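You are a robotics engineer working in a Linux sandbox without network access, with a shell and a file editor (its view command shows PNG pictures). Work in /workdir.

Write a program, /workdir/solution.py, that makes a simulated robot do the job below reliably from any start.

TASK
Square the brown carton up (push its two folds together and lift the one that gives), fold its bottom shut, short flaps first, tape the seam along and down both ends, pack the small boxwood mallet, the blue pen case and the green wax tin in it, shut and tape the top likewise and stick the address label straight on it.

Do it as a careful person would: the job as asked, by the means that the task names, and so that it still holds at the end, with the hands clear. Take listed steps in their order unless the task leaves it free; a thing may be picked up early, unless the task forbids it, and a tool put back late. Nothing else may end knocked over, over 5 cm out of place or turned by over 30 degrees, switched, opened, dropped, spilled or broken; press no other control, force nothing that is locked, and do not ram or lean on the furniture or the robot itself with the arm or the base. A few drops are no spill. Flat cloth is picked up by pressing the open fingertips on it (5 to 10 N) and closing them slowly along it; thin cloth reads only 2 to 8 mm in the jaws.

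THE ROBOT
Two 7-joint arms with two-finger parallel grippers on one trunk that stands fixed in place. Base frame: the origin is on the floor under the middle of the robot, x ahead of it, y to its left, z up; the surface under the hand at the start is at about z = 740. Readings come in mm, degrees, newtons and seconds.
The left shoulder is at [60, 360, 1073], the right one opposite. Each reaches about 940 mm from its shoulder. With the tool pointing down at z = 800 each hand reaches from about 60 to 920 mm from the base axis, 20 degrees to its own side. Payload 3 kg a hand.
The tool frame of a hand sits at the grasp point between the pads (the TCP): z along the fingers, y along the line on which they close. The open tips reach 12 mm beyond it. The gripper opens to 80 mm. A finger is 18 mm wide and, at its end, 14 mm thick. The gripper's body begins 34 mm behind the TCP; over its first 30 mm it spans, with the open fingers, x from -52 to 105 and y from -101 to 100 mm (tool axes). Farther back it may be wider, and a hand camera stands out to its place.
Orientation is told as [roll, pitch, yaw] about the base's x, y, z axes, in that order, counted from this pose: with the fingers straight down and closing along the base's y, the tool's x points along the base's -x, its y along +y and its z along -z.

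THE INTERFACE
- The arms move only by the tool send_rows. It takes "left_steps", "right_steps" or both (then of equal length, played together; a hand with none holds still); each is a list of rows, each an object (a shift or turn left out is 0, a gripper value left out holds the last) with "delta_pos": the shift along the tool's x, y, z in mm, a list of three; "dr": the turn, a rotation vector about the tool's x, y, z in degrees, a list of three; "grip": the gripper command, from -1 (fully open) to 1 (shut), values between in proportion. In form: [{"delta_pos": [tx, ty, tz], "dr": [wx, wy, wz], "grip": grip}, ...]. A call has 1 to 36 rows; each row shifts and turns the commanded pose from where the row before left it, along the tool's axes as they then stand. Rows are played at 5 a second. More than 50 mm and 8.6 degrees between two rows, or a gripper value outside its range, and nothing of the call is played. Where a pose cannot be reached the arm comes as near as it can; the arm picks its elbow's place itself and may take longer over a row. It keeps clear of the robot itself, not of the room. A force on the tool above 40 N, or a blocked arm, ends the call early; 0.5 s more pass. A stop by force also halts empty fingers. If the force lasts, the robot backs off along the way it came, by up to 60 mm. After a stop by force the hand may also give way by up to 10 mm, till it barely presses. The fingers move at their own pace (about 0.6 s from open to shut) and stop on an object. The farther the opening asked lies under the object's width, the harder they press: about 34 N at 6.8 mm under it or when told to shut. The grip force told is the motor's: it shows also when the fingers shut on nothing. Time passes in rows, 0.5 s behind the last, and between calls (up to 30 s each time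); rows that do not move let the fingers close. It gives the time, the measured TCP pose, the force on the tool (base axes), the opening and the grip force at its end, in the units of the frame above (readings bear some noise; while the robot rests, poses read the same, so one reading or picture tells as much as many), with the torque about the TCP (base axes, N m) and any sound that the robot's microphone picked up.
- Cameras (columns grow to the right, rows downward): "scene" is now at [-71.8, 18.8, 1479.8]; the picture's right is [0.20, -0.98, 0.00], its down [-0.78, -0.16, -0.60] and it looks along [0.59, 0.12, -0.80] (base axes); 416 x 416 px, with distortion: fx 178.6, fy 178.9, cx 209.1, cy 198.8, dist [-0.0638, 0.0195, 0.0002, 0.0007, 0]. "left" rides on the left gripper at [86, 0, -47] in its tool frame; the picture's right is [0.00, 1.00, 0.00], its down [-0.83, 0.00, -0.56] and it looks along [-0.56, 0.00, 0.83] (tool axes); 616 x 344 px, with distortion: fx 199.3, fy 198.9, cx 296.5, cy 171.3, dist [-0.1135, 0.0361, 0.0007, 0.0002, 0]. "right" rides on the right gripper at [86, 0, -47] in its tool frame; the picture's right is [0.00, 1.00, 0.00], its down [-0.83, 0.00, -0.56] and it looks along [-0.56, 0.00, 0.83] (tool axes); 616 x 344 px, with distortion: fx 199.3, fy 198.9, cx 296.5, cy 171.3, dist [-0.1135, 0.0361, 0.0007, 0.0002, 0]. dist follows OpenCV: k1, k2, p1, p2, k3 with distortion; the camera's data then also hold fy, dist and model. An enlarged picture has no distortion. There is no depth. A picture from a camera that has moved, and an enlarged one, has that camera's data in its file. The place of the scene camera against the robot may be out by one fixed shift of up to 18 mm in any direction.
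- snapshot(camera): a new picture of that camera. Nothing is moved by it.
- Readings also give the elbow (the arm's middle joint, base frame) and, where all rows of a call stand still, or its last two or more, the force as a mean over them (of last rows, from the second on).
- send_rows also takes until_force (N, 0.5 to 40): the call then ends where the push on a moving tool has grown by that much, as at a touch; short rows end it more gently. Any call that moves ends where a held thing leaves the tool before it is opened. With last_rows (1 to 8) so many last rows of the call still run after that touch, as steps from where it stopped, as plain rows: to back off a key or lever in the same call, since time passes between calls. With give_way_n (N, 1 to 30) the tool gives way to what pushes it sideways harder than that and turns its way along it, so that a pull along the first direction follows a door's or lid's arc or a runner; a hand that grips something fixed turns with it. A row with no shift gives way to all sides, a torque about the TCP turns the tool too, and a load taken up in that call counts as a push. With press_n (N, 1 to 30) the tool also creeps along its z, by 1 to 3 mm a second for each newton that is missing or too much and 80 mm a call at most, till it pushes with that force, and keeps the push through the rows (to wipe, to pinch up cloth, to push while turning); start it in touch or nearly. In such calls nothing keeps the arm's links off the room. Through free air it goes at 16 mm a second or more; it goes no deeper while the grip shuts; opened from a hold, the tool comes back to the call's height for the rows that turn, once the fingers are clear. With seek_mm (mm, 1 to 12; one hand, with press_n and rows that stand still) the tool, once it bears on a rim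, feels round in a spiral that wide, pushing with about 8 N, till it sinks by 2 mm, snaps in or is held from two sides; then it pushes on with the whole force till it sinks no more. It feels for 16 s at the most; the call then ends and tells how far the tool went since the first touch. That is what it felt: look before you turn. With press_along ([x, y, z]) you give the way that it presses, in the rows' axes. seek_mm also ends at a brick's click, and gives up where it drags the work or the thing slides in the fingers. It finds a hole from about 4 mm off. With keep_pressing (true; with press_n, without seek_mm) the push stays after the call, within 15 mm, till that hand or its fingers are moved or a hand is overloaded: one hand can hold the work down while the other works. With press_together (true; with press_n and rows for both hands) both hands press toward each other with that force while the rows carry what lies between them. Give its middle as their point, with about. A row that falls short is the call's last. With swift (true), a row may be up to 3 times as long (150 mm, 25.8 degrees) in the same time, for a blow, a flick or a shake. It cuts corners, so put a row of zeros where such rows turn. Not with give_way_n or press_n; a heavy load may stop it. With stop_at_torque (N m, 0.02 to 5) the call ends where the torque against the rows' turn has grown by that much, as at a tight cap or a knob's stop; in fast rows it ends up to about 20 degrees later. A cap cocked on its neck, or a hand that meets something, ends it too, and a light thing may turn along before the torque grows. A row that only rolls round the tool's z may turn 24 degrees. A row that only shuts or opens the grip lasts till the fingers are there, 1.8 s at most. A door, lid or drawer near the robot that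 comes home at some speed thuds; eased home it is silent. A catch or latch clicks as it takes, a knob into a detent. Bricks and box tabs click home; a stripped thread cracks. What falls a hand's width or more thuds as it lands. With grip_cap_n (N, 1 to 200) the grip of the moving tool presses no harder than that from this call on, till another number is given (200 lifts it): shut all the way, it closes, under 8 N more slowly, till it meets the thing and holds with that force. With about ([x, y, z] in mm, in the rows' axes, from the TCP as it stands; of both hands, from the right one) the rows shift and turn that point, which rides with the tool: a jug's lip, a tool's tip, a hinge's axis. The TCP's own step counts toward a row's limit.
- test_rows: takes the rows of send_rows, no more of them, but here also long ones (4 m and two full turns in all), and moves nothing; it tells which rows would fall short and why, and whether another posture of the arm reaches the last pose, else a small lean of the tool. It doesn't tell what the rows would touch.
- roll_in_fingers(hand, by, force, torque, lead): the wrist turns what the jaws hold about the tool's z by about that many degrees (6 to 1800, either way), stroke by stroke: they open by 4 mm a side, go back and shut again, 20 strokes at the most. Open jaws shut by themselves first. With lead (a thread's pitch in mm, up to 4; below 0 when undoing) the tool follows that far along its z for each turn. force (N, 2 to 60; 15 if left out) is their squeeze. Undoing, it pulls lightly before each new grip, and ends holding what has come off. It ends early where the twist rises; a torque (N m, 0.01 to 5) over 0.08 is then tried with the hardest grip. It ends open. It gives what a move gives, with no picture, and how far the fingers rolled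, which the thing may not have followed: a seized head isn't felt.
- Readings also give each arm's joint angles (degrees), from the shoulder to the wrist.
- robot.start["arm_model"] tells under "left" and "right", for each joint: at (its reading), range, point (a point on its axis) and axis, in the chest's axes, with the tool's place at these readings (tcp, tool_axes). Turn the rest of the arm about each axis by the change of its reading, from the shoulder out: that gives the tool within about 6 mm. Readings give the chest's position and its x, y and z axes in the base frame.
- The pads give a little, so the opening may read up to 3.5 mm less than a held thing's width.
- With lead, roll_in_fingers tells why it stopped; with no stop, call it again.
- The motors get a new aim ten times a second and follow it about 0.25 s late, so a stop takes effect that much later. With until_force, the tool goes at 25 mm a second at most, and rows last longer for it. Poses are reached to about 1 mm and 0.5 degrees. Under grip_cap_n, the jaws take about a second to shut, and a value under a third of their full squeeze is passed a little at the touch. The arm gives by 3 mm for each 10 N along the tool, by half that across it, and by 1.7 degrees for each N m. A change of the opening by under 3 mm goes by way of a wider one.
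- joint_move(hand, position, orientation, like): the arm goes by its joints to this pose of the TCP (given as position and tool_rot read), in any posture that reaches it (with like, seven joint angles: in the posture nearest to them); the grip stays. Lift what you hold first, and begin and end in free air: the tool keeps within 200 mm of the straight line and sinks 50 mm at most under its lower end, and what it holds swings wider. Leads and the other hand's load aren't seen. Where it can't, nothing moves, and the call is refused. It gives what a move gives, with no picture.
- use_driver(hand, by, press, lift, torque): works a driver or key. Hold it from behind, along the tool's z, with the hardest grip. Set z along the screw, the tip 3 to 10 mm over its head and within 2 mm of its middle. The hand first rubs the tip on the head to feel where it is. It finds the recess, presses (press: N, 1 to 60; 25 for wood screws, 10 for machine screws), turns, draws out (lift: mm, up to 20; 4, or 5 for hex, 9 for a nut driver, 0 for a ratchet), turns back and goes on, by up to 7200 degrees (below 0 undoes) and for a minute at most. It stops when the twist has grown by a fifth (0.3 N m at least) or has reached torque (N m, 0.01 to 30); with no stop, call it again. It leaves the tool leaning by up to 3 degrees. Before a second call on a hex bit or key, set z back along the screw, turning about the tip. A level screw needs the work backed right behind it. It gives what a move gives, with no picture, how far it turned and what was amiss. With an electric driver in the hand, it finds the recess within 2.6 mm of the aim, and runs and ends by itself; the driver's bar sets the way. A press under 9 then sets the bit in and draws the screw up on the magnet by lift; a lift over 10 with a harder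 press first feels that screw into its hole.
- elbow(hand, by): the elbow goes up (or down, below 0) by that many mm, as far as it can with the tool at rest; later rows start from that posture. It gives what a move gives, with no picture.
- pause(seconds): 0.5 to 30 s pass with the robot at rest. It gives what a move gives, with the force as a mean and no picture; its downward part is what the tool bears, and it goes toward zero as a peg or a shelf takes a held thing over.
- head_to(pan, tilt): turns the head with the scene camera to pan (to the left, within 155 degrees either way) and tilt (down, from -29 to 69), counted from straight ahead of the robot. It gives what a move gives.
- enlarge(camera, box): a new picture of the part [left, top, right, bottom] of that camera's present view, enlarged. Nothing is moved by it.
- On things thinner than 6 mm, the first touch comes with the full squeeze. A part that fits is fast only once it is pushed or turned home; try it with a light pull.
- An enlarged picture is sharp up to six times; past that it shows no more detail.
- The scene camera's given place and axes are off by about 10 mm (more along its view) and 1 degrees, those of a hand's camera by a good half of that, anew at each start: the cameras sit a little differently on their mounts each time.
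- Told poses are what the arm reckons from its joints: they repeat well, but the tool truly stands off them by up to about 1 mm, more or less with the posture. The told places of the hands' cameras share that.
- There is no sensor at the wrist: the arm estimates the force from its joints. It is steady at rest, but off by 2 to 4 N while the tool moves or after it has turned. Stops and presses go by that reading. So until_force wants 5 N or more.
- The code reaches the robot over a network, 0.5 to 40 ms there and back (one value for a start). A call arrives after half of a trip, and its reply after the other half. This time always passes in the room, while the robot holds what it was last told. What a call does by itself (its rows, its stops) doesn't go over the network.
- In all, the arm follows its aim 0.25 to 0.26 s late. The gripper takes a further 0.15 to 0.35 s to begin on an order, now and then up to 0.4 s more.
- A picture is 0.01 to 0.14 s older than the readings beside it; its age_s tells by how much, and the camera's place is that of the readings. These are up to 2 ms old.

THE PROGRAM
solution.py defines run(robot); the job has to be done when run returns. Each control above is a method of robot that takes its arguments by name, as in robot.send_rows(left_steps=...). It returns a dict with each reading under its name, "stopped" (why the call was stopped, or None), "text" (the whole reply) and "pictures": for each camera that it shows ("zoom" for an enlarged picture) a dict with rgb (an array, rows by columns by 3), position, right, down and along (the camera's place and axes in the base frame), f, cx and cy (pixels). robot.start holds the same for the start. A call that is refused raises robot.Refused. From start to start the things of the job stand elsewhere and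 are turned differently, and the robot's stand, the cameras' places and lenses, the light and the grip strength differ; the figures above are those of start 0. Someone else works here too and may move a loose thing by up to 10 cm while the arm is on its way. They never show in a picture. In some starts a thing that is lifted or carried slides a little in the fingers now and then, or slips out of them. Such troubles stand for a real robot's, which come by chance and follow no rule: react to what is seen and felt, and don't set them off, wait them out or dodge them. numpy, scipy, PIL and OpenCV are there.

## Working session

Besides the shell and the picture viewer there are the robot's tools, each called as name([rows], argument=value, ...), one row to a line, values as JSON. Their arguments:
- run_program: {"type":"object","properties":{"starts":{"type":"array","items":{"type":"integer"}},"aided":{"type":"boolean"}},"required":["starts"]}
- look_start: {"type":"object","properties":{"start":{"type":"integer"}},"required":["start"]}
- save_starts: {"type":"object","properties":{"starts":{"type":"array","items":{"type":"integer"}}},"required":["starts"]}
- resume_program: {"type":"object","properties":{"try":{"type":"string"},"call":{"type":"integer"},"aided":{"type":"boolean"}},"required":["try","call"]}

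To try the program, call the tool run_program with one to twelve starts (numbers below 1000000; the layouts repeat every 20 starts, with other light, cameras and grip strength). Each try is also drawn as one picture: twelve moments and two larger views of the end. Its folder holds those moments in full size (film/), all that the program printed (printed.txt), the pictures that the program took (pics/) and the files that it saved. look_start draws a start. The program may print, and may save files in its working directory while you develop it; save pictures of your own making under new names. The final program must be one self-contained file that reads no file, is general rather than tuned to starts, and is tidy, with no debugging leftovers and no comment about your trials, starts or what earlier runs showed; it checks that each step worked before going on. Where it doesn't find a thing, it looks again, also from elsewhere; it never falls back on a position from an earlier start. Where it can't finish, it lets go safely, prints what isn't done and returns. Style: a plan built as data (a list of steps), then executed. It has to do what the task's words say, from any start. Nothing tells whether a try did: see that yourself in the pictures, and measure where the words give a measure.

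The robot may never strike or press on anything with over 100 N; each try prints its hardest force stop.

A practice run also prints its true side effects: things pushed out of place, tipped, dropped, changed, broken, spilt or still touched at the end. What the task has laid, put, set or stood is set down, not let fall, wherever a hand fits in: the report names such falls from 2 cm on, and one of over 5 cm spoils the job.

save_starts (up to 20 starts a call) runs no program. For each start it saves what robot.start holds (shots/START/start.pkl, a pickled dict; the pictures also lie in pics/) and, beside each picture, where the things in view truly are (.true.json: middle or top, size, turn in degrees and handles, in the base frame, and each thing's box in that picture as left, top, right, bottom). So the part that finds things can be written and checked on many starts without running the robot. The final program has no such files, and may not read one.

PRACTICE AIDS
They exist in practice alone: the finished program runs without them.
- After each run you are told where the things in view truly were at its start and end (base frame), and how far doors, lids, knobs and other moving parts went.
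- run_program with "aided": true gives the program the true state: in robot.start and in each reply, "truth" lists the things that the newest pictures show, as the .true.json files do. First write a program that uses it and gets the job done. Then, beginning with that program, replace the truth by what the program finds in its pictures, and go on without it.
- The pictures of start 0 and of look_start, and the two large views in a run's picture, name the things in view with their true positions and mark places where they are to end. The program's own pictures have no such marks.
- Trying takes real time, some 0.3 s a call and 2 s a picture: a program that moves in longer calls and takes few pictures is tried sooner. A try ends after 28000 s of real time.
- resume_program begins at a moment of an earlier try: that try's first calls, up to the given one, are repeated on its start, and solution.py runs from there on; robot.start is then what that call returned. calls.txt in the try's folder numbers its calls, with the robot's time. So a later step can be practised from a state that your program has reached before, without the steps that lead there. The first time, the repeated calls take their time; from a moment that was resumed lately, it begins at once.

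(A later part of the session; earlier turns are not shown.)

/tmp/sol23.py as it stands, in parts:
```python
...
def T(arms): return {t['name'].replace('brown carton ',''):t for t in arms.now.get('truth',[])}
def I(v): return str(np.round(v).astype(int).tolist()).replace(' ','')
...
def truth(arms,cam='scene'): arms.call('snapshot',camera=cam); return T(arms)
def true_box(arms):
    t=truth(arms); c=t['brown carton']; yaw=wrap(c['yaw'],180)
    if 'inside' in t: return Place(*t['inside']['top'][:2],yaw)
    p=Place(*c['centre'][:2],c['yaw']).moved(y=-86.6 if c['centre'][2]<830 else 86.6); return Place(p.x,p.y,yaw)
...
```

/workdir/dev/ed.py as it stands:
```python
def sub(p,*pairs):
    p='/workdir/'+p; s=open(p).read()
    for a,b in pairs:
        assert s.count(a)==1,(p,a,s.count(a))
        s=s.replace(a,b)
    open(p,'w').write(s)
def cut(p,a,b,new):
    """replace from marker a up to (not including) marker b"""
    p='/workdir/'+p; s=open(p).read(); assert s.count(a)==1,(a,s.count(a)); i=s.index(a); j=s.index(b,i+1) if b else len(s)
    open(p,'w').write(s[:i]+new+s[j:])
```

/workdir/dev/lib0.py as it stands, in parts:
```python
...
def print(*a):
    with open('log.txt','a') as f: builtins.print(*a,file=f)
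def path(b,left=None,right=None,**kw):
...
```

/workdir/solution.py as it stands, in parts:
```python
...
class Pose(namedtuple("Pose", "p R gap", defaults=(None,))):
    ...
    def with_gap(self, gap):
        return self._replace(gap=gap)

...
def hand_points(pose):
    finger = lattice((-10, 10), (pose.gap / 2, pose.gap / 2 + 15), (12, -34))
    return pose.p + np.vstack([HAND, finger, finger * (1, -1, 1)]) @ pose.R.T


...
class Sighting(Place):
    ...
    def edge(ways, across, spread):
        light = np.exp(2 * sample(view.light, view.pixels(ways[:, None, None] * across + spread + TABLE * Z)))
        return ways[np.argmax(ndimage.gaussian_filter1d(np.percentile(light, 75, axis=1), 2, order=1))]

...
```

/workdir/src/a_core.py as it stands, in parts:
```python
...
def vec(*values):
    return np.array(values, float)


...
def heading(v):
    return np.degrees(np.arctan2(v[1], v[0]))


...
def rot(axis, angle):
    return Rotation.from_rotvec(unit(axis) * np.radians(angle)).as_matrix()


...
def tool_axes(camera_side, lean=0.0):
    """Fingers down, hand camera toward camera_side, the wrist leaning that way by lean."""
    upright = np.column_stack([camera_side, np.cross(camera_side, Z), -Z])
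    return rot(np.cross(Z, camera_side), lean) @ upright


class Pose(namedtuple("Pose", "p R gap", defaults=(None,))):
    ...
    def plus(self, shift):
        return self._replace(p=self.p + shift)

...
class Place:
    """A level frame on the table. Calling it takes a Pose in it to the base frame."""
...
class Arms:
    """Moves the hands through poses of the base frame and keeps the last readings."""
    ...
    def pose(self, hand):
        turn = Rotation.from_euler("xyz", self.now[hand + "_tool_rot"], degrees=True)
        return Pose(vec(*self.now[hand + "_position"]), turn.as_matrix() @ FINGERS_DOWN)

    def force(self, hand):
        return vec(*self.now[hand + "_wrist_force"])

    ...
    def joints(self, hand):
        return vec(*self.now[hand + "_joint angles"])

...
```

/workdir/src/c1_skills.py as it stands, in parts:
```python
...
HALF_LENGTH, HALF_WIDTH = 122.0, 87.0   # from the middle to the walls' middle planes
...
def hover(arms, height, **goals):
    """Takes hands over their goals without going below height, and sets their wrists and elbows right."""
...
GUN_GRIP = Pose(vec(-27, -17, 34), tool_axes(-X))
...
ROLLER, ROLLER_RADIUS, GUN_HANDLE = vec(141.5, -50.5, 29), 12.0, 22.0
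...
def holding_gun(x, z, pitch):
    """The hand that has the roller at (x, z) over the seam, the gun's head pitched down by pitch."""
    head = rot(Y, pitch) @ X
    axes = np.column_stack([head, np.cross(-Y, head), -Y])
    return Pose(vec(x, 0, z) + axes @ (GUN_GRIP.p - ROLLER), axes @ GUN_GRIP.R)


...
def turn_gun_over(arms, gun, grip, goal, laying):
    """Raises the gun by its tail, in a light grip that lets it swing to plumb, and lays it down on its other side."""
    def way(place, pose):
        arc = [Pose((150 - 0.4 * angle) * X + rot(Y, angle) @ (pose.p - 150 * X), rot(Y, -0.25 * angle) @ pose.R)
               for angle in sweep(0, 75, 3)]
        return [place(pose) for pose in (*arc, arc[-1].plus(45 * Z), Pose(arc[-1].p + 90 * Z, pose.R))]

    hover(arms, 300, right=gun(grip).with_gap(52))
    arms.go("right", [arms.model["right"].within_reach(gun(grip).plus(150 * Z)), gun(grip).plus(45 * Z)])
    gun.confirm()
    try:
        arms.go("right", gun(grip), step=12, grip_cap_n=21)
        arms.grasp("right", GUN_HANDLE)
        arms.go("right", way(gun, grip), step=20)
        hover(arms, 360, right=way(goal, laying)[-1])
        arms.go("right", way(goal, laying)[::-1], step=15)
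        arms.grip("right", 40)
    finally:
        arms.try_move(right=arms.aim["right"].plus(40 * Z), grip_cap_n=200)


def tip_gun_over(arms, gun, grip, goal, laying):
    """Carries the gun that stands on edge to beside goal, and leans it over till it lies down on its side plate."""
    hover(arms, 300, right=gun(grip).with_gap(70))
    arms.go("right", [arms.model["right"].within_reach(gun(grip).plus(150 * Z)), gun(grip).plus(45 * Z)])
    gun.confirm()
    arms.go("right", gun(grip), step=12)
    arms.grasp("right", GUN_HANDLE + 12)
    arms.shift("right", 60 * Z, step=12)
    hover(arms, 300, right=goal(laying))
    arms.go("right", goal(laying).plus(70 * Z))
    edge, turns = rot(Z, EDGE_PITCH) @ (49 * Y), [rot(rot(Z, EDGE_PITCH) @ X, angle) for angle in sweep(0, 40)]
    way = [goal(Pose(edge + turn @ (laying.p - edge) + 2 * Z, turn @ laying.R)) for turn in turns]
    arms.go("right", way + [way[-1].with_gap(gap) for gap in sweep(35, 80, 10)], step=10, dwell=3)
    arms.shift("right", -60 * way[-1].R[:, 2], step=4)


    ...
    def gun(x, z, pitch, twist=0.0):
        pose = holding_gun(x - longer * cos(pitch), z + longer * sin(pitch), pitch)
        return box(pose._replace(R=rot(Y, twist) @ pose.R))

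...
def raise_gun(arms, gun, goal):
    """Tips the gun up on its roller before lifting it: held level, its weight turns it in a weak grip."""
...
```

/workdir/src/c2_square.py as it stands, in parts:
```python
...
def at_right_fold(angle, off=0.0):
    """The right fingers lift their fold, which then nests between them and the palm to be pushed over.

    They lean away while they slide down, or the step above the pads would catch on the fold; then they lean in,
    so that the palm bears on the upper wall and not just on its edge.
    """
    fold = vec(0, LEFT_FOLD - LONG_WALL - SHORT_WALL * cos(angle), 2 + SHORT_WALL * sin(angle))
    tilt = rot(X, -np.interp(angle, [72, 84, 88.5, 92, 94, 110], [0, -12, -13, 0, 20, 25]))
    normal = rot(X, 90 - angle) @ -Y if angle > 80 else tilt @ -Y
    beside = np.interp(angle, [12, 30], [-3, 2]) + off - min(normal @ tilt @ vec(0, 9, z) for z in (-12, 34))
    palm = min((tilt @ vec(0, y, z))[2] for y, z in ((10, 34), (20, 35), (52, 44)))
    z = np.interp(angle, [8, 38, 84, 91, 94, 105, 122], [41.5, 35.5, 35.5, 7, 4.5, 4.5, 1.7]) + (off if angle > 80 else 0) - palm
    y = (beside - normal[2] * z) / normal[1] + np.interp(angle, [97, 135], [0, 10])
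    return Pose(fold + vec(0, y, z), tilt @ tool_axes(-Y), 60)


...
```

View /tmp/b.png

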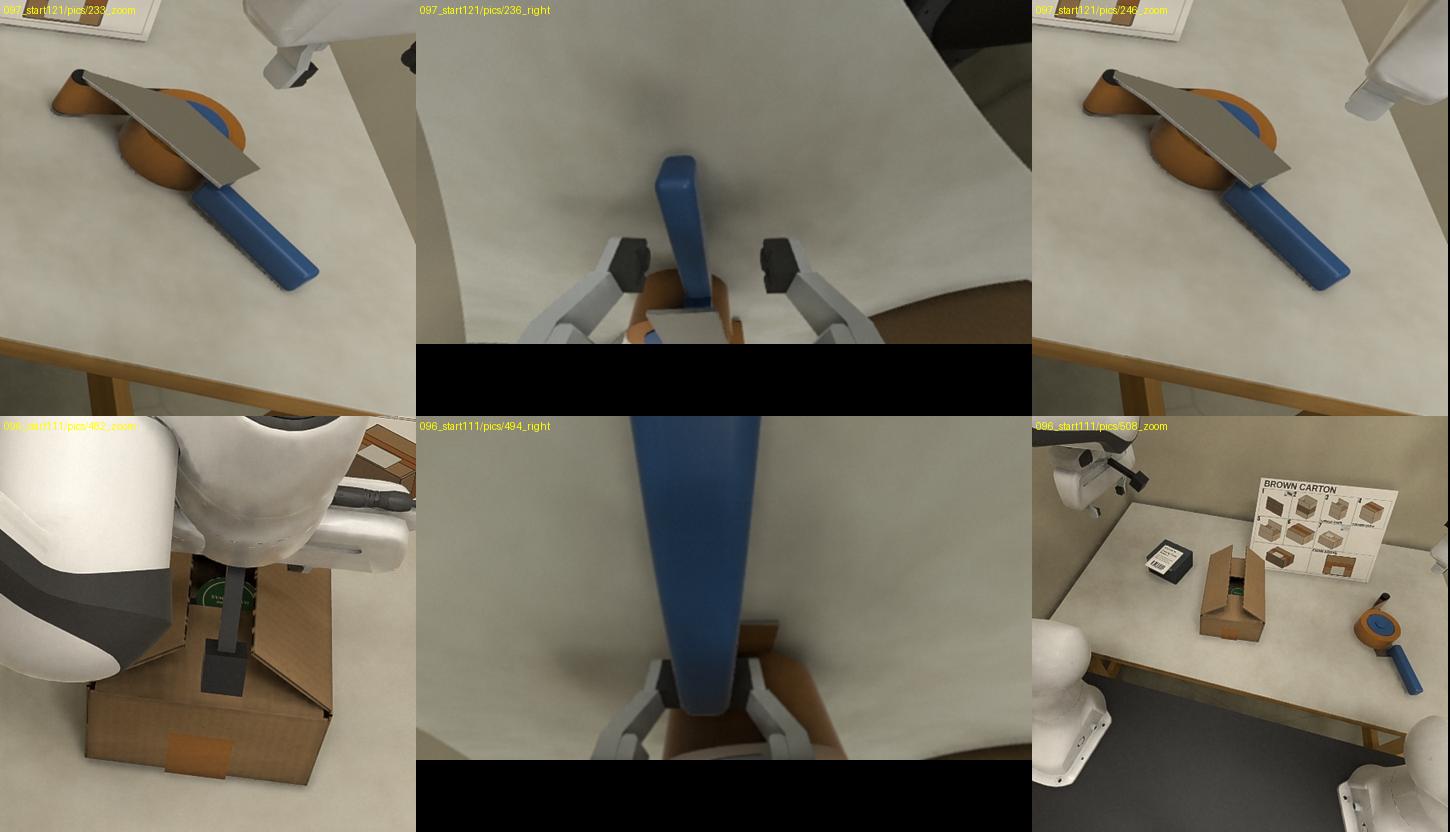

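```bash
cd /workdir; grep -n "GUN_GRIP =" -B6 -A28 src/c1_skills.py | cut -c1-170; grep -n "def plan_return" -A36 src/f_room.py | cut -c1-190; cat > /tmp/x.py <<'E'
def run(robot):
    arms=Arms(robot); t=truth(arms)
    P=arms.aim['right']; yaw=heading(P.R@GUN_GRIP.R.T@X); p=P.p-rot(Z,yaw)@GUN_GRIP.p; gun=Place(p[0],p[1],yaw)
    box=true_box(arms) if 'brown carton' in t else None
    L=arms.aim['left']; R=tool_axes(-X,25); yaw=heading(L.R@R.T@X); p=L.p-rot(Z,yaw)@(vec(-75,0,0)-R@vec(9,0,12)); box=Place(p[0],p[1],yaw)
    def tell(k): print(k,arms.now['clock'],'L',np.round(arms.pose('left').p,1),I(arms.force('left')),I(arms.joints('left')),I(arms.now['left_elbow']),'R',I(arms.pose('right').p),I(arms.force('right')))
    tell('start')
    try: raise_gun(arms, gun, box(holding_gun(HALF_LENGTH + ROLLER_RADIUS + 21, 160, 80).plus(-150 * Y)))
    except Failed as e: print(e); print(arms.now['text'][-500:])
    tell('end')
E
dev/mk /tmp/x.py
```

```text
104-
105-# ---------------------------------------------------------------- the tape gun
106-
107-# The gun's frame as it lies: x toward its head, y toward the side of its roll.
108-# A push on the roller may turn the handle in the jaws, which it pries open by 1 mm for each 5 degrees, till the
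109-# gun bears on a finger: with the jaws right at the roll, that is at once one way and after 30 degrees the other.
110:GUN_GRIP = Pose(vec(-27, -17, 34), tool_axes(-X))
111-TAIL_GRIP = Pose(vec(-133, 17, 24), tool_axes(X))   # of the overturned gun
112-EDGE_GRIP = Pose(on_edge(vec(-80, -17, 29)), tool_axes(-X, EDGE_PITCH))
113-ROLLER, ROLLER_RADIUS, GUN_HANDLE = vec(141.5, -50.5, 29), 12.0, 22.0
114-FAR_LEG, NEAR_LEG = 39.0, 47.0   # how far under the rim the roller begins and ends; the tape reaches a little farther
115-
116-
117-def holding_gun(x, z, pitch):
118-    """The hand that has the roller at (x, z) over the seam, the gun's head pitched down by pitch."""
119-    head = rot(Y, pitch) @ X
120-    axes = np.column_stack([head, np.cross(-Y, head), -Y])
121-    return Pose(vec(x, 0, z) + axes @ (GUN_GRIP.p - ROLLER), axes @ GUN_GRIP.R)
122-
123-
124-def take_gun(arms, gun, grip=GUN_GRIP):
125-    behind = gun(grip.plus(-15 * X))
126-    hover(arms, 300, right=behind.with_gap(52))
127-    arms.go("right", behind.plus(55 * Z))
128-    gun.confirm()
129-    arms.go("right", [behind, behind.with_gap(26)], step=15, dwell=4)
130-    arms.go("right", gun(grip.plus(X)), step=4)
131-    arms.go("right", gun(grip.plus(6 * X)).with_gap(0), step=0.7)
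132-    arms.grasp("right", GUN_HANDLE)
133-
134-
135-def handle_in_view(eye):
136-    """Two widths of the held gun's handle and the row where it ends, in pixels; they change if it slides."""
137-    if not eye:
138-        return np.zeros(3)
132:def plan_return(arms, roll, gun, things, home):
133-    """The stray gun's next move toward home, as a skill and its arguments; gun is None if only its roll shows."""
134-    def turnable(pose):
135-        return abs(wrap(heading(-pose.R[:, 0]) - 35)) < 125
136-
137-    def handy(pose):
138-        return turnable(pose) and arms.model["right"].span(pose) > 305
139-
140-    spots = [Place(x, y) for x in range(420, 740, 20) for y in range(-440, -190, 20) if x > things["table"].x + 130]
141-    best = Place(roll.x, -340 if gun else -420)
142-    needed = rings(Z, roll.p, (70, 70), (70, 140))
143-    if gun:
144-        skill, grip = ((turn_gun_over, TAIL_GRIP) if gun.look is OVERTURNED_GUN else
145-                       (tip_gun_over, EDGE_GRIP) if gun.look is GUN_ON_EDGE else (carry_gun, GUN_GRIP))
146-        grip = grip if turnable(gun(grip)) else Pose(grip.p, rot(Z, 180) @ grip.R)
147-        hand = hand_points(gun(grip).with_gap(52))
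148-        if handy(gun(grip)) and clearance(hand, things) > 8:
149-            laying = {carry_gun: grip, turn_gun_over: Pose(grip.p * (1, -1, 1), rot(Z, 180) @ grip.R),
150-                      tip_gun_over: Pose(rot(Z, EDGE_PITCH) @ (grip.p + 78 * Y), rot(Z, EDGE_PITCH) @ grip.R)}[skill]
151-            goals = [home] + [spot.moved(yaw=yaw) for spot in spots for yaw in range(-90, 91, 15)]
152-            goal = cheapest([goal for goal in goals if handy(goal(laying))], lambda goal: apart(goal, home),
153-                            lambda goal: np.vstack([outline("gun", goal), hand_points(goal(laying).with_gap(40))]), things)
154-            return skill, gun, grip, goal, laying
155-        spots = [spot for spot in spots if handy(gun(grip).plus(spot.p - roll.p - 15 * X))]
156-        needed = np.vstack([needed, hand])
157-    return drag_gun, roll, cheapest([spot for spot in spots if apart(spot, roll) > 50], lambda spot: apart(spot, best) / 3,
158-                                    lambda spot: needed + spot.p - roll.p, things)
```

resume_program(try="096_start111", call=446, aided=true)

```text
start 111: the program ran to its end; ended at 864 s after 4 calls; force stops 0; side effects: order box back top is still touched; order box front top is still touched; order gun is still touched; picture: runs/105_start111/film.png
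truly, at the start (base frame, mm): brown carton middle [417.0, -1.0, 742.0], turned -81.0 degrees; small boxwood mallet middle [282.0, 280.0, 765.0], turned -1.0 degrees; brown carton inside top [373.0, -8.0, 828.0], turned -81.0 degrees; blue pen case middle [441.0, 261.0, 752.0], turned -120.0 degrees; green wax tin middle [628.0, 94.0, 752.0], turned 176.0 degrees; address label middle [563.0, 295.0, 815.0], turned -108.0 degrees; brown carton back top flap middle [536.0, -155.0, 752.0], turned to 0.0 degrees (shut 90.0, open 0.0); brown carton back wall middle [443.0, -169.0, 752.0], turned to 178.0 degrees (shut 90.0, open 0.0); leaflet middle [782.0, -177.0, 873.0], turned -85.0 degrees; brown carton front top flap middle [510.0, 13.0, 742.0], turned to 0.0 degrees (shut 90.0, open 0.0); brown carton left top flap middle [501.0, 47.0, 749.0], turned to 0.0 degrees (shut 90.0, open 0.0); brown carton back bottom flap middle [350.0, -183.0, 752.0], turned to 0.0 degrees (shut 90.0, open 0.0); brown carton left wall middle [412.0, 33.0, 749.0], turned to 2.0 degrees (shut 90.0, open 0.0); label feeder middle [587.0, 287.0, 777.0], turned -108.0 degrees; brown carton front bottom flap middle [325.0, -16.0, 742.0], turned to 0.0 degrees (shut 90.0, open 0.0); brown carton left bottom flap middle [323.0, 20.0, 749.0], turned to 0.0 degrees (shut 90.0, open 0.0)
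truly, at the end (base frame, mm): brown carton middle [475.0, 130.0, 792.0], turned 7.0 degrees; small boxwood mallet middle [469.0, 84.0, 779.0], turned -84.0 degrees; brown carton inside top [485.0, 43.0, 748.0], turned 7.0 degrees; blue pen case middle [498.0, 52.0, 755.0], turned -83.0 degrees; green wax tin middle [500.0, 30.0, 779.0], turned 92.0 degrees; address label middle [563.0, 295.0, 815.0], turned -108.0 degrees; brown carton left top flap middle [407.0, 34.0, 839.0], turned to 90.0 degrees (shut 90.0, open 0.0); blue tape gun middle [685.0, -86.0, 1046.0], turned 12.0 degrees; brown carton left wall middle [364.0, 29.0, 792.0], turned to 89.9 degrees (shut 90.0, open 0.0); brown carton front top flap middle [480.0, 87.0, 843.0], turned to 90.3 degrees (shut 90.0, open 0.0); brown carton back top flap middle [490.0, 0.0, 843.0], turned to 90.3 degrees (shut 90.0, open 0.0); brown carton left bottom flap middle [407.0, 34.0, 745.0], turned to 89.7 degrees (shut 90.0, open 0.0); brown carton back wall middle [495.0, -43.0, 792.0], turned to 90.1 degrees (shut 90.0, open 0.0); brown carton front bottom flap middle [480.0, 87.0, 742.0], turned to 90.0 degrees (shut 90.0, open 0.0); brown carton back bottom flap middle [490.0, 0.0, 742.0], turned to 90.0 degrees (shut 90.0, open 0.0); brown carton right wall middle [606.0, 57.0, 792.0], turned to 89.9 degrees (shut 90.0, open 0.0)
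truly, parts that move: brown carton back top flap turns from 90 (shut) to 0 (open) degrees: 0 at the start, -50.1 to 90.3 on the way, 90.3 at the end; brown carton back wall turns from 90 (shut) to 0 (open) degrees: 178 at the start, 45 to 178 on the way, 90.1 at the end; brown carton front top flap turns from 90 (shut) to 0 (open) degrees: 0 at the start, -54.7 to 90.3 on the way, 90.3 at the end; brown carton left top flap turns from 90 (shut) to 0 (open) degrees: 0 at the start, 0 to 107.3 on the way, 90 at the end; brown carton back bottom flap turns from 90 (shut) to 0 (open) degrees: 0 at the start, -49.2 to 90.3 on the way, 90 at the end; brown carton left wall turns from 90 (shut) to 0 (open) degrees: 2 at the start, 2 to 135 on the way, 89.9 at the end; brown carton front bottom flap turns from 90 (shut) to 0 (open) degrees: 0 at the start, -49.9 to 90.3 on the way, 90 at the end; brown carton left bottom flap turns from 90 (shut) to 0 (open) degrees: 0 at the start, 0 to 107.6 on the way, 89.7 at the end
start 854.5 L [414.1  34.9 859. ] [-3,3,18] [40,10,1,144,-67,20,110] [164,270,1369] R [433,-431,774] [0,-1,1]
end 864.1 L [413.9  35.3 859. ] [-1,4,18] [40,10,1,144,-68,20,111] [164,270,1369] R [664,-94,1070] [5,1,-3]
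```

```bash
cd /workdir; python3 - <<'E'
import sys; sys.path.insert(0,'dev')
from ed import sub
sub('src/c1_skills.py',("    hover(arms, 300, right=gun(grip).with_gap(52))\n","    hover(arms, 300, right=gun(grip).with_gap(70))\n"))
sub('src/f_room.py',("hand_points(gun(grip).with_gap(52))","hand_points(gun(grip).with_gap(70))"))
sub('src/c2_square.py',("""    They lean away while they slide down, or the step above the pads would catch on the fold; then they lean in,
    so that the palm bears on the upper wall and not just on its edge.
""","""    Their tips keep well under the fold, clear of the notch between its two walls. They lean away while they slide
    down, or the step above the pads would catch on the fold; then they lean in, so that the palm bears on the
    upper wall and not just on its edge.
"""))
E
dev/mk; python3 dev/fmt.py; diff dev/clean_12.py solution.py; cp solution.py dev/clean_13.py; rm -rf dev/bak_13; cp -r src dev/bak_13; md5sum solution.py; grep -nE "DEV|log\(|truth|open\(|pickle" solution.py; wc -l solution.py
```

```text
946c946
<     hover(arms, 300, right=gun(grip).with_gap(52))
---
>     hover(arms, 300, right=gun(grip).with_gap(70))
1176,1177c1176,1178
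<     They lean away while they slide down, or the step above the pads would catch on the fold; then they lean in,
<     so that the palm bears on the upper wall and not just on its edge.
---
>     Their tips keep well under the fold, clear of the notch between its two walls. They lean away while they slide
>     down, or the step above the pads would catch on the fold; then they lean in, so that the palm bears on the
>     upper wall and not just on its edge.
1184,1185c1185,1186
<     z = np.interp(angle, [8, 20, 84, 91, 94, 105, 122],
<                   [41.5, 40.5, 40, 7, 4.5, 4.5, 1.7]) + (off if angle > 80 else 0) - palm
---
>     z = np.interp(angle, [8, 38, 84, 91, 94, 105, 122],
>                   [41.5, 35.5, 35.5, 7, 4.5, 4.5, 1.7]) + (off if angle > 80 else 0) - palm
1232c1233
<     if squeeze(arms, flat) - free > 14:
---
>     if squeeze(arms, flat) - free > 16:
1659c1660
<         hand = hand_points(gun(grip).with_gap(52))
---
>         hand = hand_points(gun(grip).with_gap(70))
fcbbcdd1a40189d718200ec6b6b24ff7  solution.py
424:# Hues are log(red / green) and log(blue / green), less those of the table.
508:        logs = np.log(self.rgb / table_colour)
2112 solution.py
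```

run_program(starts=[140,141,144,145,146,147,148,149,150,151,156,157])

```text
start 140: the program ran to its end; ended at 1002 s after 495 calls; force stops 0; side effects: none; picture: runs/106_start140/film.png
truly, at the start (base frame, mm): brown carton middle [410.0, -5.0, 742.0], turned -90.0 degrees; small boxwood mallet middle [299.0, 252.0, 765.0], turned 0.0 degrees; brown carton inside top [365.0, -5.0, 828.0], turned -90.0 degrees; blue pen case middle [463.0, 255.0, 752.0], turned -88.0 degrees; green wax tin middle [385.0, 210.0, 752.0], turned -90.0 degrees; address label middle [570.0, 235.0, 815.0], turned -90.0 degrees; brown carton left wall middle [410.0, 30.0, 749.0], turned to 2.0 degrees (shut 90.0, open 0.0); brown carton back wall middle [410.0, -175.0, 752.0], turned to 178.0 degrees (shut 90.0, open 0.0); brown carton left bottom flap middle [320.0, 30.0, 749.0], turned to 0.0 degrees (shut 90.0, open 0.0); brown carton front bottom flap middle [316.0, -5.0, 742.0], turned to 0.0 degrees (shut 90.0, open 0.0); brown carton left top flap middle [500.0, 30.0, 749.0], turned to 0.0 degrees (shut 90.0, open 0.0); brown carton front top flap middle [504.0, -5.0, 742.0], turned to 0.0 degrees (shut 90.0, open 0.0); brown carton back bottom flap middle [316.0, -175.0, 752.0], turned to 0.0 degrees (shut 90.0, open 0.0); brown carton back top flap middle [504.0, -175.0, 752.0], turned to 0.0 degrees (shut 90.0, open 0.0); label feeder middle [596.0, 235.0, 777.0], turned -90.0 degrees
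truly, at the end (base frame, mm): brown carton middle [531.0, 73.0, 792.0], turned -1.0 degrees; small boxwood mallet middle [515.0, 33.0, 778.0], turned -90.0 degrees; brown carton inside top [530.0, -14.0, 748.0], turned -1.0 degrees; blue pen case middle [545.0, -9.0, 755.0], turned 89.0 degrees; green wax tin middle [544.0, -27.0, 779.0], turned -158.0 degrees; address label middle [530.0, 29.0, 845.0], turned -91.0 degrees; blue tape gun middle [419.0, -416.0, 769.0], turned 11.0 degrees; label feeder middle [596.0, 235.0, 777.0], turned -90.0 degrees; brown carton back top flap middle [530.0, -58.0, 843.0], turned to 90.0 degrees (shut 90.0, open 0.0); brown carton back wall middle [529.0, -101.0, 792.0], turned to 90.1 degrees (shut 90.0, open 0.0); brown carton front top flap middle [531.0, 30.0, 843.0], turned to 90.2 degrees (shut 90.0, open 0.0); brown carton left top flap middle [451.0, -13.0, 839.0], turned to 89.9 degrees (shut 90.0, open 0.0)
truly, parts that move: brown carton left wall turns from 90 (shut) to 0 (open) degrees: 2 at the start, 2 to 135 on the way, 89.9 at the end; brown carton back wall turns from 90 (shut) to 0 (open) degrees: 178 at the start, 45 to 178 on the way, 90.1 at the end; brown carton left bottom flap turns from 90 (shut) to 0 (open) degrees: 0 at the start, 0 to 106.3 on the way, 89.7 at the end; brown carton front bottom flap turns from 90 (shut) to 0 (open) degrees: 0 at the start, -50.3 to 90.3 on the way, 90 at the end; brown carton left top flap turns from 90 (shut) to 0 (open) degrees: 0 at the start, 0 to 108.2 on the way, 89.9 at the end; brown carton front top flap turns from 90 (shut) to 0 (open) degrees: 0 at the start, -55.5 to 90.3 on the way, 90.2 at the end; brown carton back bottom flap turns from 90 (shut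) to 0 (open) degrees: 0 at the start, -49.9 to 90.3 on the way, 90 at the end; brown carton back top flap turns from 90 (shut) to 0 (open) degrees: 0 at the start, -49.6 to 90.3 on the way, 90 at the end

start 141: the program ran to its end; ended at 932 s after 464 calls; force stops 0; side effects: none; picture: runs/106_start141/film.png
truly, at the start (base frame, mm): small boxwood mallet middle [490.0, 254.0, 765.0], turned -1.0 degrees; brown carton inside top [514.0, 1.0, 828.0], turned -95.0 degrees; blue pen case middle [696.0, 211.0, 752.0], turned -95.0 degrees; green wax tin middle [611.0, 173.0, 752.0], turned -71.0 degrees; address label middle [826.0, 132.0, 815.0], turned -80.0 degrees; brown carton back wall middle [543.0, -173.0, 752.0], turned to 178.0 degrees (shut 90.0, open 0.0); brown carton back top flap middle [637.0, -181.0, 752.0], turned to 0.0 degrees (shut 90.0, open 0.0); brown carton back bottom flap middle [450.0, -164.0, 752.0], turned to 0.0 degrees (shut 90.0, open 0.0); brown carton front top flap middle [652.0, -12.0, 742.0], turned to 0.0 degrees (shut 90.0, open 0.0); brown carton left wall middle [561.0, 32.0, 749.0], turned to 2.0 degrees (shut 90.0, open 0.0); brown carton left top flap middle [651.0, 24.0, 749.0], turned to 0.0 degrees (shut 90.0, open 0.0); blue tape gun middle [710.0, -427.0, 769.0], turned 10.0 degrees; brown carton front bottom flap middle [465.0, 5.0, 742.0], turned to 0.0 degrees (shut 90.0, open 0.0); brown carton left bottom flap middle [472.0, 40.0, 749.0], turned to 0.0 degrees (shut 90.0, open 0.0)
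truly, at the end (base frame, mm): brown carton middle [596.0, 12.0, 792.0], turned -3.0 degrees; small boxwood mallet middle [583.0, -27.0, 779.0], turned -98.0 degrees; brown carton inside top [592.0, -74.0, 748.0], turned -3.0 degrees; blue pen case middle [608.0, -68.0, 756.0], turned 87.0 degrees; green wax tin middle [608.0, -88.0, 780.0], turned -104.0 degrees; address label middle [592.0, -30.0, 845.0], turned -93.0 degrees; brown carton back top flap middle [590.0, -118.0, 843.0], turned to 89.9 degrees (shut 90.0, open 0.0); brown carton left top flap middle [514.0, -71.0, 839.0], turned to 89.9 degrees (shut 90.0, open 0.0); brown carton back wall middle [588.0, -161.0, 793.0], turned to 90.1 degrees (shut 90.0, open 0.0); brown carton left wall middle [471.0, -69.0, 792.0], turned to 89.9 degrees (shut 90.0, open 0.0)
truly, parts that move: brown carton back wall turns from 90 (shut) to 0 (open) degrees: 178 at the start, 45 to 178 on the way, 90.1 at the end; brown carton back top flap turns from 90 (shut) to 0 (open) degrees: 0 at the start, -50.7 to 90.3 on the way, 89.9 at the end; brown carton back bottom flap turns from 90 (shut) to 0 (open) degrees: 0 at the start, -49.6 to 90.2 on the way, 90 at the end; brown carton front top flap turns from 90 (shut) to 0 (open) degrees: 0 at the start, -54.5 to 90.3 on the way, 90.2 at the end; brown carton left wall turns from 90 (shut) to 0 (open) degrees: 2 at the start, 2 to 135 on the way, 89.9 at the end; brown carton left top flap turns from 90 (shut) to 0 (open) degrees: 0 at the start, 0 to 107.1 on the way, 89.9 at the end; brown carton front bottom flap turns from 90 (shut) to 0 (open) degrees: 0 at the start, -50.5 to 90.3 on the way, 90 at the end; brown carton left bottom flap turns from 90 (shut) to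 0 (open) degrees: 0 at the start, 0 to 107.2 on the way, 89.7 at the end

start 144: the program ran to its end; ended at 1018 s after 538 calls; force stops 0; side effects: none; picture: runs/106_start144/film.png
truly, at the start (base frame, mm): brown carton middle [624.0, -40.0, 742.0], turned -84.0 degrees; small boxwood mallet middle [491.0, 283.0, 765.0], turned -1.0 degrees; brown carton inside top [580.0, -44.0, 828.0], turned -84.0 degrees; blue pen case middle [682.0, 275.0, 752.0], turned -80.0 degrees; green wax tin middle [583.0, 259.0, 752.0], turned 130.0 degrees; address label middle [775.0, 293.0, 815.0], turned -102.0 degrees; brown carton front bottom flap middle [531.0, -50.0, 742.0], turned to 0.0 degrees (shut 90.0, open 0.0); brown carton left bottom flap middle [531.0, -14.0, 749.0], turned to 0.0 degrees (shut 90.0, open 0.0); brown carton back bottom flap middle [549.0, -219.0, 752.0], turned to 0.0 degrees (shut 90.0, open 0.0); brown carton left wall middle [620.0, -5.0, 749.0], turned to 2.0 degrees (shut 90.0, open 0.0); brown carton back wall middle [642.0, -209.0, 752.0], turned to 178.0 degrees (shut 90.0, open 0.0); brown carton front top flap middle [717.0, -30.0, 742.0], turned to 0.0 degrees (shut 90.0, open 0.0); brown carton left top flap middle [710.0, 5.0, 749.0], turned to 0.0 degrees (shut 90.0, open 0.0); brown carton back top flap middle [735.0, -199.0, 752.0], turned to 0.0 degrees (shut 90.0, open 0.0); label feeder middle [801.0, 287.0, 777.0], turned -102.0 degrees; blue tape gun middle [696.0, -427.0, 769.0], turned 12.0 degrees
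truly, at the end (base frame, mm): brown carton middle [569.0, 83.0, 792.0], turned 0.0 degrees; small boxwood mallet middle [555.0, 40.0, 778.0], turned -91.0 degrees; brown carton inside top [569.0, -4.0, 748.0], turned 0.0 degrees; blue pen case middle [584.0, 4.0, 755.0], turned -91.0 degrees; green wax tin middle [583.0, -20.0, 779.0], turned -1.0 degrees; address label middle [569.0, 40.0, 845.0], turned -91.0 degrees; brown carton back top flap middle [569.0, -47.0, 843.0], turned to 89.7 degrees (shut 90.0, open 0.0); brown carton front top flap middle [569.0, 40.0, 843.0], turned to 90.2 degrees (shut 90.0, open 0.0); brown carton back wall middle [569.0, -91.0, 792.0], turned to 90.1 degrees (shut 90.0, open 0.0)
truly, parts that move: brown carton front bottom flap turns from 90 (shut) to 0 (open) degrees: 0 at the start, -49.9 to 90.3 on the way, 90 at the end; brown carton left bottom flap turns from 90 (shut) to 0 (open) degrees: 0 at the start, 0 to 109 on the way, 89.7 at the end; brown carton back bottom flap turns from 90 (shut) to 0 (open) degrees: 0 at the start, -50.1 to 90.3 on the way, 90 at the end; brown carton left wall turns from 90 (shut) to 0 (open) degrees: 2 at the start, 2 to 135 on the way, 89.9 at the end; brown carton back wall turns from 90 (shut) to 0 (open) degrees: 178 at the start, 45 to 178 on the way, 90.1 at the end; brown carton front top flap turns from 90 (shut) to 0 (open) degrees: 0 at the start, -55.2 to 90.3 on the way, 90.2 at the end; brown carton left top flap turns from 90 (shut) to 0 (open) degrees: 0 at the start, 0 to 107.7 on the way, 89.9 at the end; brown carton back top flap turns from 90 (shut) to 0 (open) degrees: 0 at the start, -50 to 90.3 on the way, 89.7 at the end

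start 145: the program ran to its end; ended at 1102 s after 578 calls; force stops 0; side effects: none; picture: runs/106_start145/film.png
truly, at the start (base frame, mm): brown carton middle [561.0, -48.0, 742.0], turned -106.0 degrees; small boxwood mallet middle [375.0, 287.0, 765.0], turned 3.0 degrees; brown carton inside top [519.0, -35.0, 828.0], turned -106.0 degrees; blue pen case middle [613.0, 202.0, 752.0], turned 44.0 degrees; green wax tin middle [481.0, 263.0, 752.0], turned 55.0 degrees; address label middle [742.0, 199.0, 815.0], turned -77.0 degrees; brown carton back wall middle [513.0, -210.0, 752.0], turned to 178.0 degrees (shut 90.0, open 0.0); brown carton back top flap middle [603.0, -237.0, 752.0], turned to 0.0 degrees (shut 90.0, open 0.0); brown carton left wall middle [571.0, -14.0, 749.0], turned to 2.0 degrees (shut 90.0, open 0.0); brown carton front top flap middle [651.0, -74.0, 742.0], turned to 0.0 degrees (shut 90.0, open 0.0); brown carton back bottom flap middle [423.0, -184.0, 752.0], turned to 0.0 degrees (shut 90.0, open 0.0); brown carton left top flap middle [658.0, -39.0, 749.0], turned to 0.0 degrees (shut 90.0, open 0.0); brown carton front bottom flap middle [471.0, -21.0, 742.0], turned to 0.0 degrees (shut 90.0, open 0.0); brown carton left bottom flap middle [485.0, 12.0, 749.0], turned to 0.0 degrees (shut 90.0, open 0.0); label feeder middle [767.0, 205.0, 777.0], turned -77.0 degrees; blue tape gun middle [544.0, -445.0, 769.0], turned 21.0 degrees
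truly, at the end (base frame, mm): brown carton middle [551.0, 65.0, 792.0], turned 7.0 degrees; small boxwood mallet middle [542.0, 16.0, 778.0], turned -81.0 degrees; brown carton inside top [561.0, -21.0, 748.0], turned 7.0 degrees; blue pen case middle [575.0, -10.0, 755.0], turned 96.0 degrees; green wax tin middle [579.0, -33.0, 779.0], turned -8.0 degrees; address label middle [556.0, 23.0, 845.0], turned -84.0 degrees; blue tape gun middle [540.0, -452.0, 769.0], turned 15.0 degrees; brown carton back top flap middle [566.0, -65.0, 843.0], turned to 89.7 degrees (shut 90.0, open 0.0); brown carton left top flap middle [483.0, -30.0, 839.0], turned to 89.9 degrees (shut 90.0, open 0.0); brown carton back wall middle [571.0, -108.0, 792.0], turned to 90.1 degrees (shut 90.0, open 0.0)
truly, parts that move: brown carton back wall turns from 90 (shut) to 0 (open) degrees: 178 at the start, 45 to 178 on the way, 90.1 at the end; brown carton back top flap turns from 90 (shut) to 0 (open) degrees: 0 at the start, -49.7 to 90.3 on the way, 89.7 at the end; brown carton left wall turns from 90 (shut) to 0 (open) degrees: 2 at the start, 2 to 135 on the way, 89.9 at the end; brown carton front top flap turns from 90 (shut) to 0 (open) degrees: 0 at the start, -55.1 to 90.3 on the way, 90.2 at the end; brown carton back bottom flap turns from 90 (shut) to 0 (open) degrees: 0 at the start, -50.1 to 90.3 on the way, 90 at the end; brown carton left top flap turns from 90 (shut) to 0 (open) degrees: 0 at the start, 0 to 108.3 on the way, 89.9 at the end; brown carton front bottom flap turns from 90 (shut) to 0 (open) degrees: 0 at the start, -49.7 to 90.3 on the way, 90 at the end; brown carton left bottom flap turns from 90 (shut) to 0 (open) degrees: 0 at the start, 0 to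 107.3 on the way, 89.7 at the end
Trouble in 'tape the top': stopped in row 13 (right hand): the held thing left the tool; the commanded pose is now the measured one

start 146: the program ran to its end; ended at 1105 s after 555 calls; force stops 0; side effects: none; picture: runs/106_start146/film.png
truly, at the start (base frame, mm): brown carton middle [533.0, -31.0, 742.0], turned -25.0 degrees; small boxwood mallet middle [385.0, 246.0, 765.0], turned 5.0 degrees; brown carton inside top [514.0, -72.0, 828.0], turned -25.0 degrees; blue pen case middle [628.0, 242.0, 752.0], turned -80.0 degrees; green wax tin middle [520.0, 198.0, 752.0], turned -81.0 degrees; address label middle [738.0, 172.0, 815.0], turned -108.0 degrees; brown carton left bottom flap middle [463.0, -98.0, 749.0], turned to 0.0 degrees (shut 90.0, open 0.0); brown carton front bottom flap middle [493.0, -116.0, 742.0], turned to 0.0 degrees (shut 90.0, open 0.0); brown carton left wall middle [501.0, -16.0, 749.0], turned to 2.0 degrees (shut 90.0, open 0.0); brown carton back bottom flap middle [647.0, -188.0, 752.0], turned to 0.0 degrees (shut 90.0, open 0.0); brown carton back wall middle [687.0, -103.0, 752.0], turned to 178.0 degrees (shut 90.0, open 0.0); brown carton left top flap middle [539.0, 65.0, 749.0], turned to 0.0 degrees (shut 90.0, open 0.0); brown carton front top flap middle [573.0, 54.0, 742.0], turned to 0.0 degrees (shut 90.0, open 0.0); brown carton back top flap middle [727.0, -18.0, 752.0], turned to 0.0 degrees (shut 90.0, open 0.0); label feeder middle [763.0, 164.0, 777.0], turned -108.0 degrees; blue tape gun middle [611.0, -395.0, 769.0], turned 7.0 degrees
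truly, at the end (base frame, mm): brown carton middle [532.0, 80.0, 792.0], turned 7.0 degrees; small boxwood mallet middle [521.0, 42.0, 778.0], turned -81.0 degrees; brown carton inside top [542.0, -6.0, 748.0], turned 7.0 degrees; blue pen case middle [556.0, 2.0, 755.0], turned 96.0 degrees; green wax tin middle [559.0, -20.0, 779.0], turned -85.0 degrees; address label middle [536.0, 36.0, 845.0], turned -83.0 degrees; blue tape gun middle [616.0, -396.0, 769.0], turned 7.0 degrees; brown carton back top flap middle [547.0, -49.0, 843.0], turned to 89.9 degrees (shut 90.0, open 0.0); brown carton front top flap middle [537.0, 38.0, 843.0], turned to 90.2 degrees (shut 90.0, open 0.0); brown carton back wall middle [553.0, -92.0, 792.0], turned to 90.1 degrees (shut 90.0, open 0.0); brown carton left top flap middle [464.0, -15.0, 839.0], turned to 90.0 degrees (shut 90.0, open 0.0)
truly, parts that move: brown carton left bottom flap turns from 90 (shut) to 0 (open) degrees: 0 at the start, 0 to 105.8 on the way, 89.7 at the end; brown carton front bottom flap turns from 90 (shut) to 0 (open) degrees: 0 at the start, -49.4 to 90.3 on the way, 90 at the end; brown carton left wall turns from 90 (shut) to 0 (open) degrees: 2 at the start, 2 to 135 on the way, 89.9 at the end; brown carton back bottom flap turns from 90 (shut) to 0 (open) degrees: 0 at the start, -50.4 to 90.3 on the way, 90 at the end; brown carton back wall turns from 90 (shut) to 0 (open) degrees: 178 at the start, 45 to 178 on the way, 90.1 at the end; brown carton left top flap turns from 90 (shut) to 0 (open) degrees: 0 at the start, 0 to 108.2 on the way, 90 at the end; brown carton front top flap turns from 90 (shut) to 0 (open) degrees: 0 at the start, -54.1 to 90.3 on the way, 90.2 at the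 end; brown carton back top flap turns from 90 (shut) to 0 (open) degrees: 0 at the start, -50 to 90.3 on the way, 89.9 at the end
Trouble in 'make room': stopped in row 7 (left hand): the held thing left the tool; the commanded pose is now the measured one
Trouble in 'tape the top': stopped in row 12 (right hand): the held thing left the tool; the commanded pose is now the measured one

start 147: the program ran to its end; ended at 1011 s after 504 calls; force stops 0; side effects: none; picture: runs/106_start147/film.png
truly, at the start (base frame, mm): brown carton middle [377.0, 20.0, 742.0], turned -73.0 degrees; small boxwood mallet middle [348.0, 286.0, 765.0], turned 3.0 degrees; brown carton inside top [335.0, 7.0, 828.0], turned -73.0 degrees; blue pen case middle [566.0, 340.0, 752.0], turned -82.0 degrees; green wax tin middle [541.0, 202.0, 752.0], turned 66.0 degrees; address label middle [682.0, 224.0, 815.0], turned -101.0 degrees; brown carton back top flap middle [516.0, -115.0, 752.0], turned to 0.0 degrees (shut 90.0, open 0.0); brown carton back wall middle [426.0, -142.0, 752.0], turned to 178.0 degrees (shut 90.0, open 0.0); brown carton front top flap middle [467.0, 48.0, 742.0], turned to 0.0 degrees (shut 90.0, open 0.0); brown carton left top flap middle [453.0, 80.0, 749.0], turned to 0.0 degrees (shut 90.0, open 0.0); brown carton left wall middle [367.0, 54.0, 749.0], turned to 2.0 degrees (shut 90.0, open 0.0); brown carton back bottom flap middle [337.0, -169.0, 752.0], turned to 0.0 degrees (shut 90.0, open 0.0); brown carton front bottom flap middle [287.0, -7.0, 742.0], turned to 0.0 degrees (shut 90.0, open 0.0); brown carton left bottom flap middle [281.0, 28.0, 749.0], turned to 0.0 degrees (shut 90.0, open 0.0); blue tape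 gun middle [512.0, -326.0, 769.0], turned 17.0 degrees; leaflet middle [789.0, -287.0, 873.0], turned -90.0 degrees
truly, at the end (base frame, mm): brown carton middle [487.0, 122.0, 792.0], turned 7.0 degrees; small boxwood mallet middle [480.0, 77.0, 779.0], turned -84.0 degrees; brown carton inside top [498.0, 36.0, 748.0], turned 7.0 degrees; blue pen case middle [512.0, 45.0, 755.0], turned 97.0 degrees; green wax tin middle [514.0, 23.0, 779.0], turned 63.0 degrees; address label middle [492.0, 79.0, 845.0], turned -83.0 degrees; blue tape gun middle [510.0, -324.0, 769.0], turned 20.0 degrees; brown carton front top flap middle [493.0, 79.0, 843.0], turned to 90.2 degrees (shut 90.0, open 0.0); brown carton left top flap middle [420.0, 26.0, 839.0], turned to 89.9 degrees (shut 90.0, open 0.0); brown carton right top flap middle [576.0, 45.0, 839.0], turned to 89.9 degrees (shut 90.0, open 0.0); brown carton back top flap middle [503.0, -8.0, 843.0], turned to 89.9 degrees (shut 90.0, open 0.0)
truly, parts that move: brown carton back top flap turns from 90 (shut) to 0 (open) degrees: 0 at the start, -49.9 to 90.3 on the way, 89.9 at the end; brown carton back wall turns from 90 (shut) to 0 (open) degrees: 178 at the start, 45 to 178 on the way, 90.1 at the end; brown carton front top flap turns from 90 (shut) to 0 (open) degrees: 0 at the start, -55.5 to 90.3 on the way, 90.2 at the end; brown carton left top flap turns from 90 (shut) to 0 (open) degrees: 0 at the start, 0 to 107.7 on the way, 89.9 at the end; brown carton left wall turns from 90 (shut) to 0 (open) degrees: 2 at the start, 2 to 135 on the way, 89.9 at the end; brown carton back bottom flap turns from 90 (shut) to 0 (open) degrees: 0 at the start, -50.4 to 90.3 on the way, 90 at the end; brown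 carton front bottom flap turns from 90 (shut) to 0 (open) degrees: 0 at the start, -49.3 to 90.3 on the way, 90 at the end; brown carton left bottom flap turns from 90 (shut) to 0 (open) degrees: 0 at the start, 0 to 105.1 on the way, 89.7 at the end

start 148: the program ran to its end; ended at 1080 s after 560 calls; force stops 0; side effects: none; picture: runs/106_start148/film.png
truly, at the start (base frame, mm): small boxwood mallet middle [289.0, 274.0, 765.0], turned -11.0 degrees; brown carton inside top [406.0, 73.0, 828.0], turned -114.0 degrees; blue pen case middle [469.0, 288.0, 752.0], turned -85.0 degrees; green wax tin middle [395.0, 316.0, 752.0], turned 95.0 degrees; address label middle [612.0, 317.0, 815.0], turned -120.0 degrees; brown carton left wall middle [461.0, 87.0, 749.0], turned to 2.0 degrees (shut 90.0, open 0.0); brown carton left top flap middle [543.0, 51.0, 749.0], turned to 0.0 degrees (shut 90.0, open 0.0); brown carton front top flap middle [533.0, 17.0, 742.0], turned to 0.0 degrees (shut 90.0, open 0.0); brown carton left bottom flap middle [379.0, 124.0, 749.0], turned to 0.0 degrees (shut 90.0, open 0.0); brown carton front bottom flap middle [361.0, 93.0, 742.0], turned to 0.0 degrees (shut 90.0, open 0.0); brown carton back wall middle [378.0, -100.0, 752.0], turned to 178.0 degrees (shut 90.0, open 0.0); brown carton back top flap middle [464.0, -138.0, 752.0], turned to 0.0 degrees (shut 90.0, open 0.0); brown carton back bottom flap middle [292.0, -62.0, 752.0], turned to 0.0 degrees (shut 90.0, open 0.0); label feeder middle [635.0, 304.0, 777.0], turned -120.0 degrees; leaflet middle [725.0, -233.0, 873.0], turned -96.0 degrees
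truly, at the end (base frame, mm): brown carton middle [471.0, 146.0, 792.0], turned -1.0 degrees; small boxwood mallet middle [458.0, 102.0, 778.0], turned -91.0 degrees; brown carton inside top [470.0, 59.0, 748.0], turned -1.0 degrees; blue pen case middle [486.0, 67.0, 755.0], turned 89.0 degrees; green wax tin middle [487.0, 46.0, 779.0], turned -35.0 degrees; address label middle [470.0, 103.0, 845.0], turned -91.0 degrees; blue tape gun middle [414.0, -353.0, 769.0], turned 30.0 degrees; brown carton front top flap middle [471.0, 103.0, 843.0], turned to 90.2 degrees (shut 90.0, open 0.0); brown carton left top flap middle [392.0, 60.0, 839.0], turned to 89.9 degrees (shut 90.0, open 0.0); label feeder middle [635.0, 304.0, 777.0], turned -120.0 degrees; brown carton right top flap middle [549.0, 58.0, 839.0], turned to 89.9 degrees (shut 90.0, open 0.0); leaflet middle [725.0, -233.0, 873.0], turned -96.0 degrees; brown carton back top flap middle [470.0, 15.0, 843.0], turned to 89.7 degrees (shut 90.0, open 0.0); brown carton left wall middle [349.0, 60.0, 792.0], turned to 90.0 degrees (shut 90.0, open 0.0)
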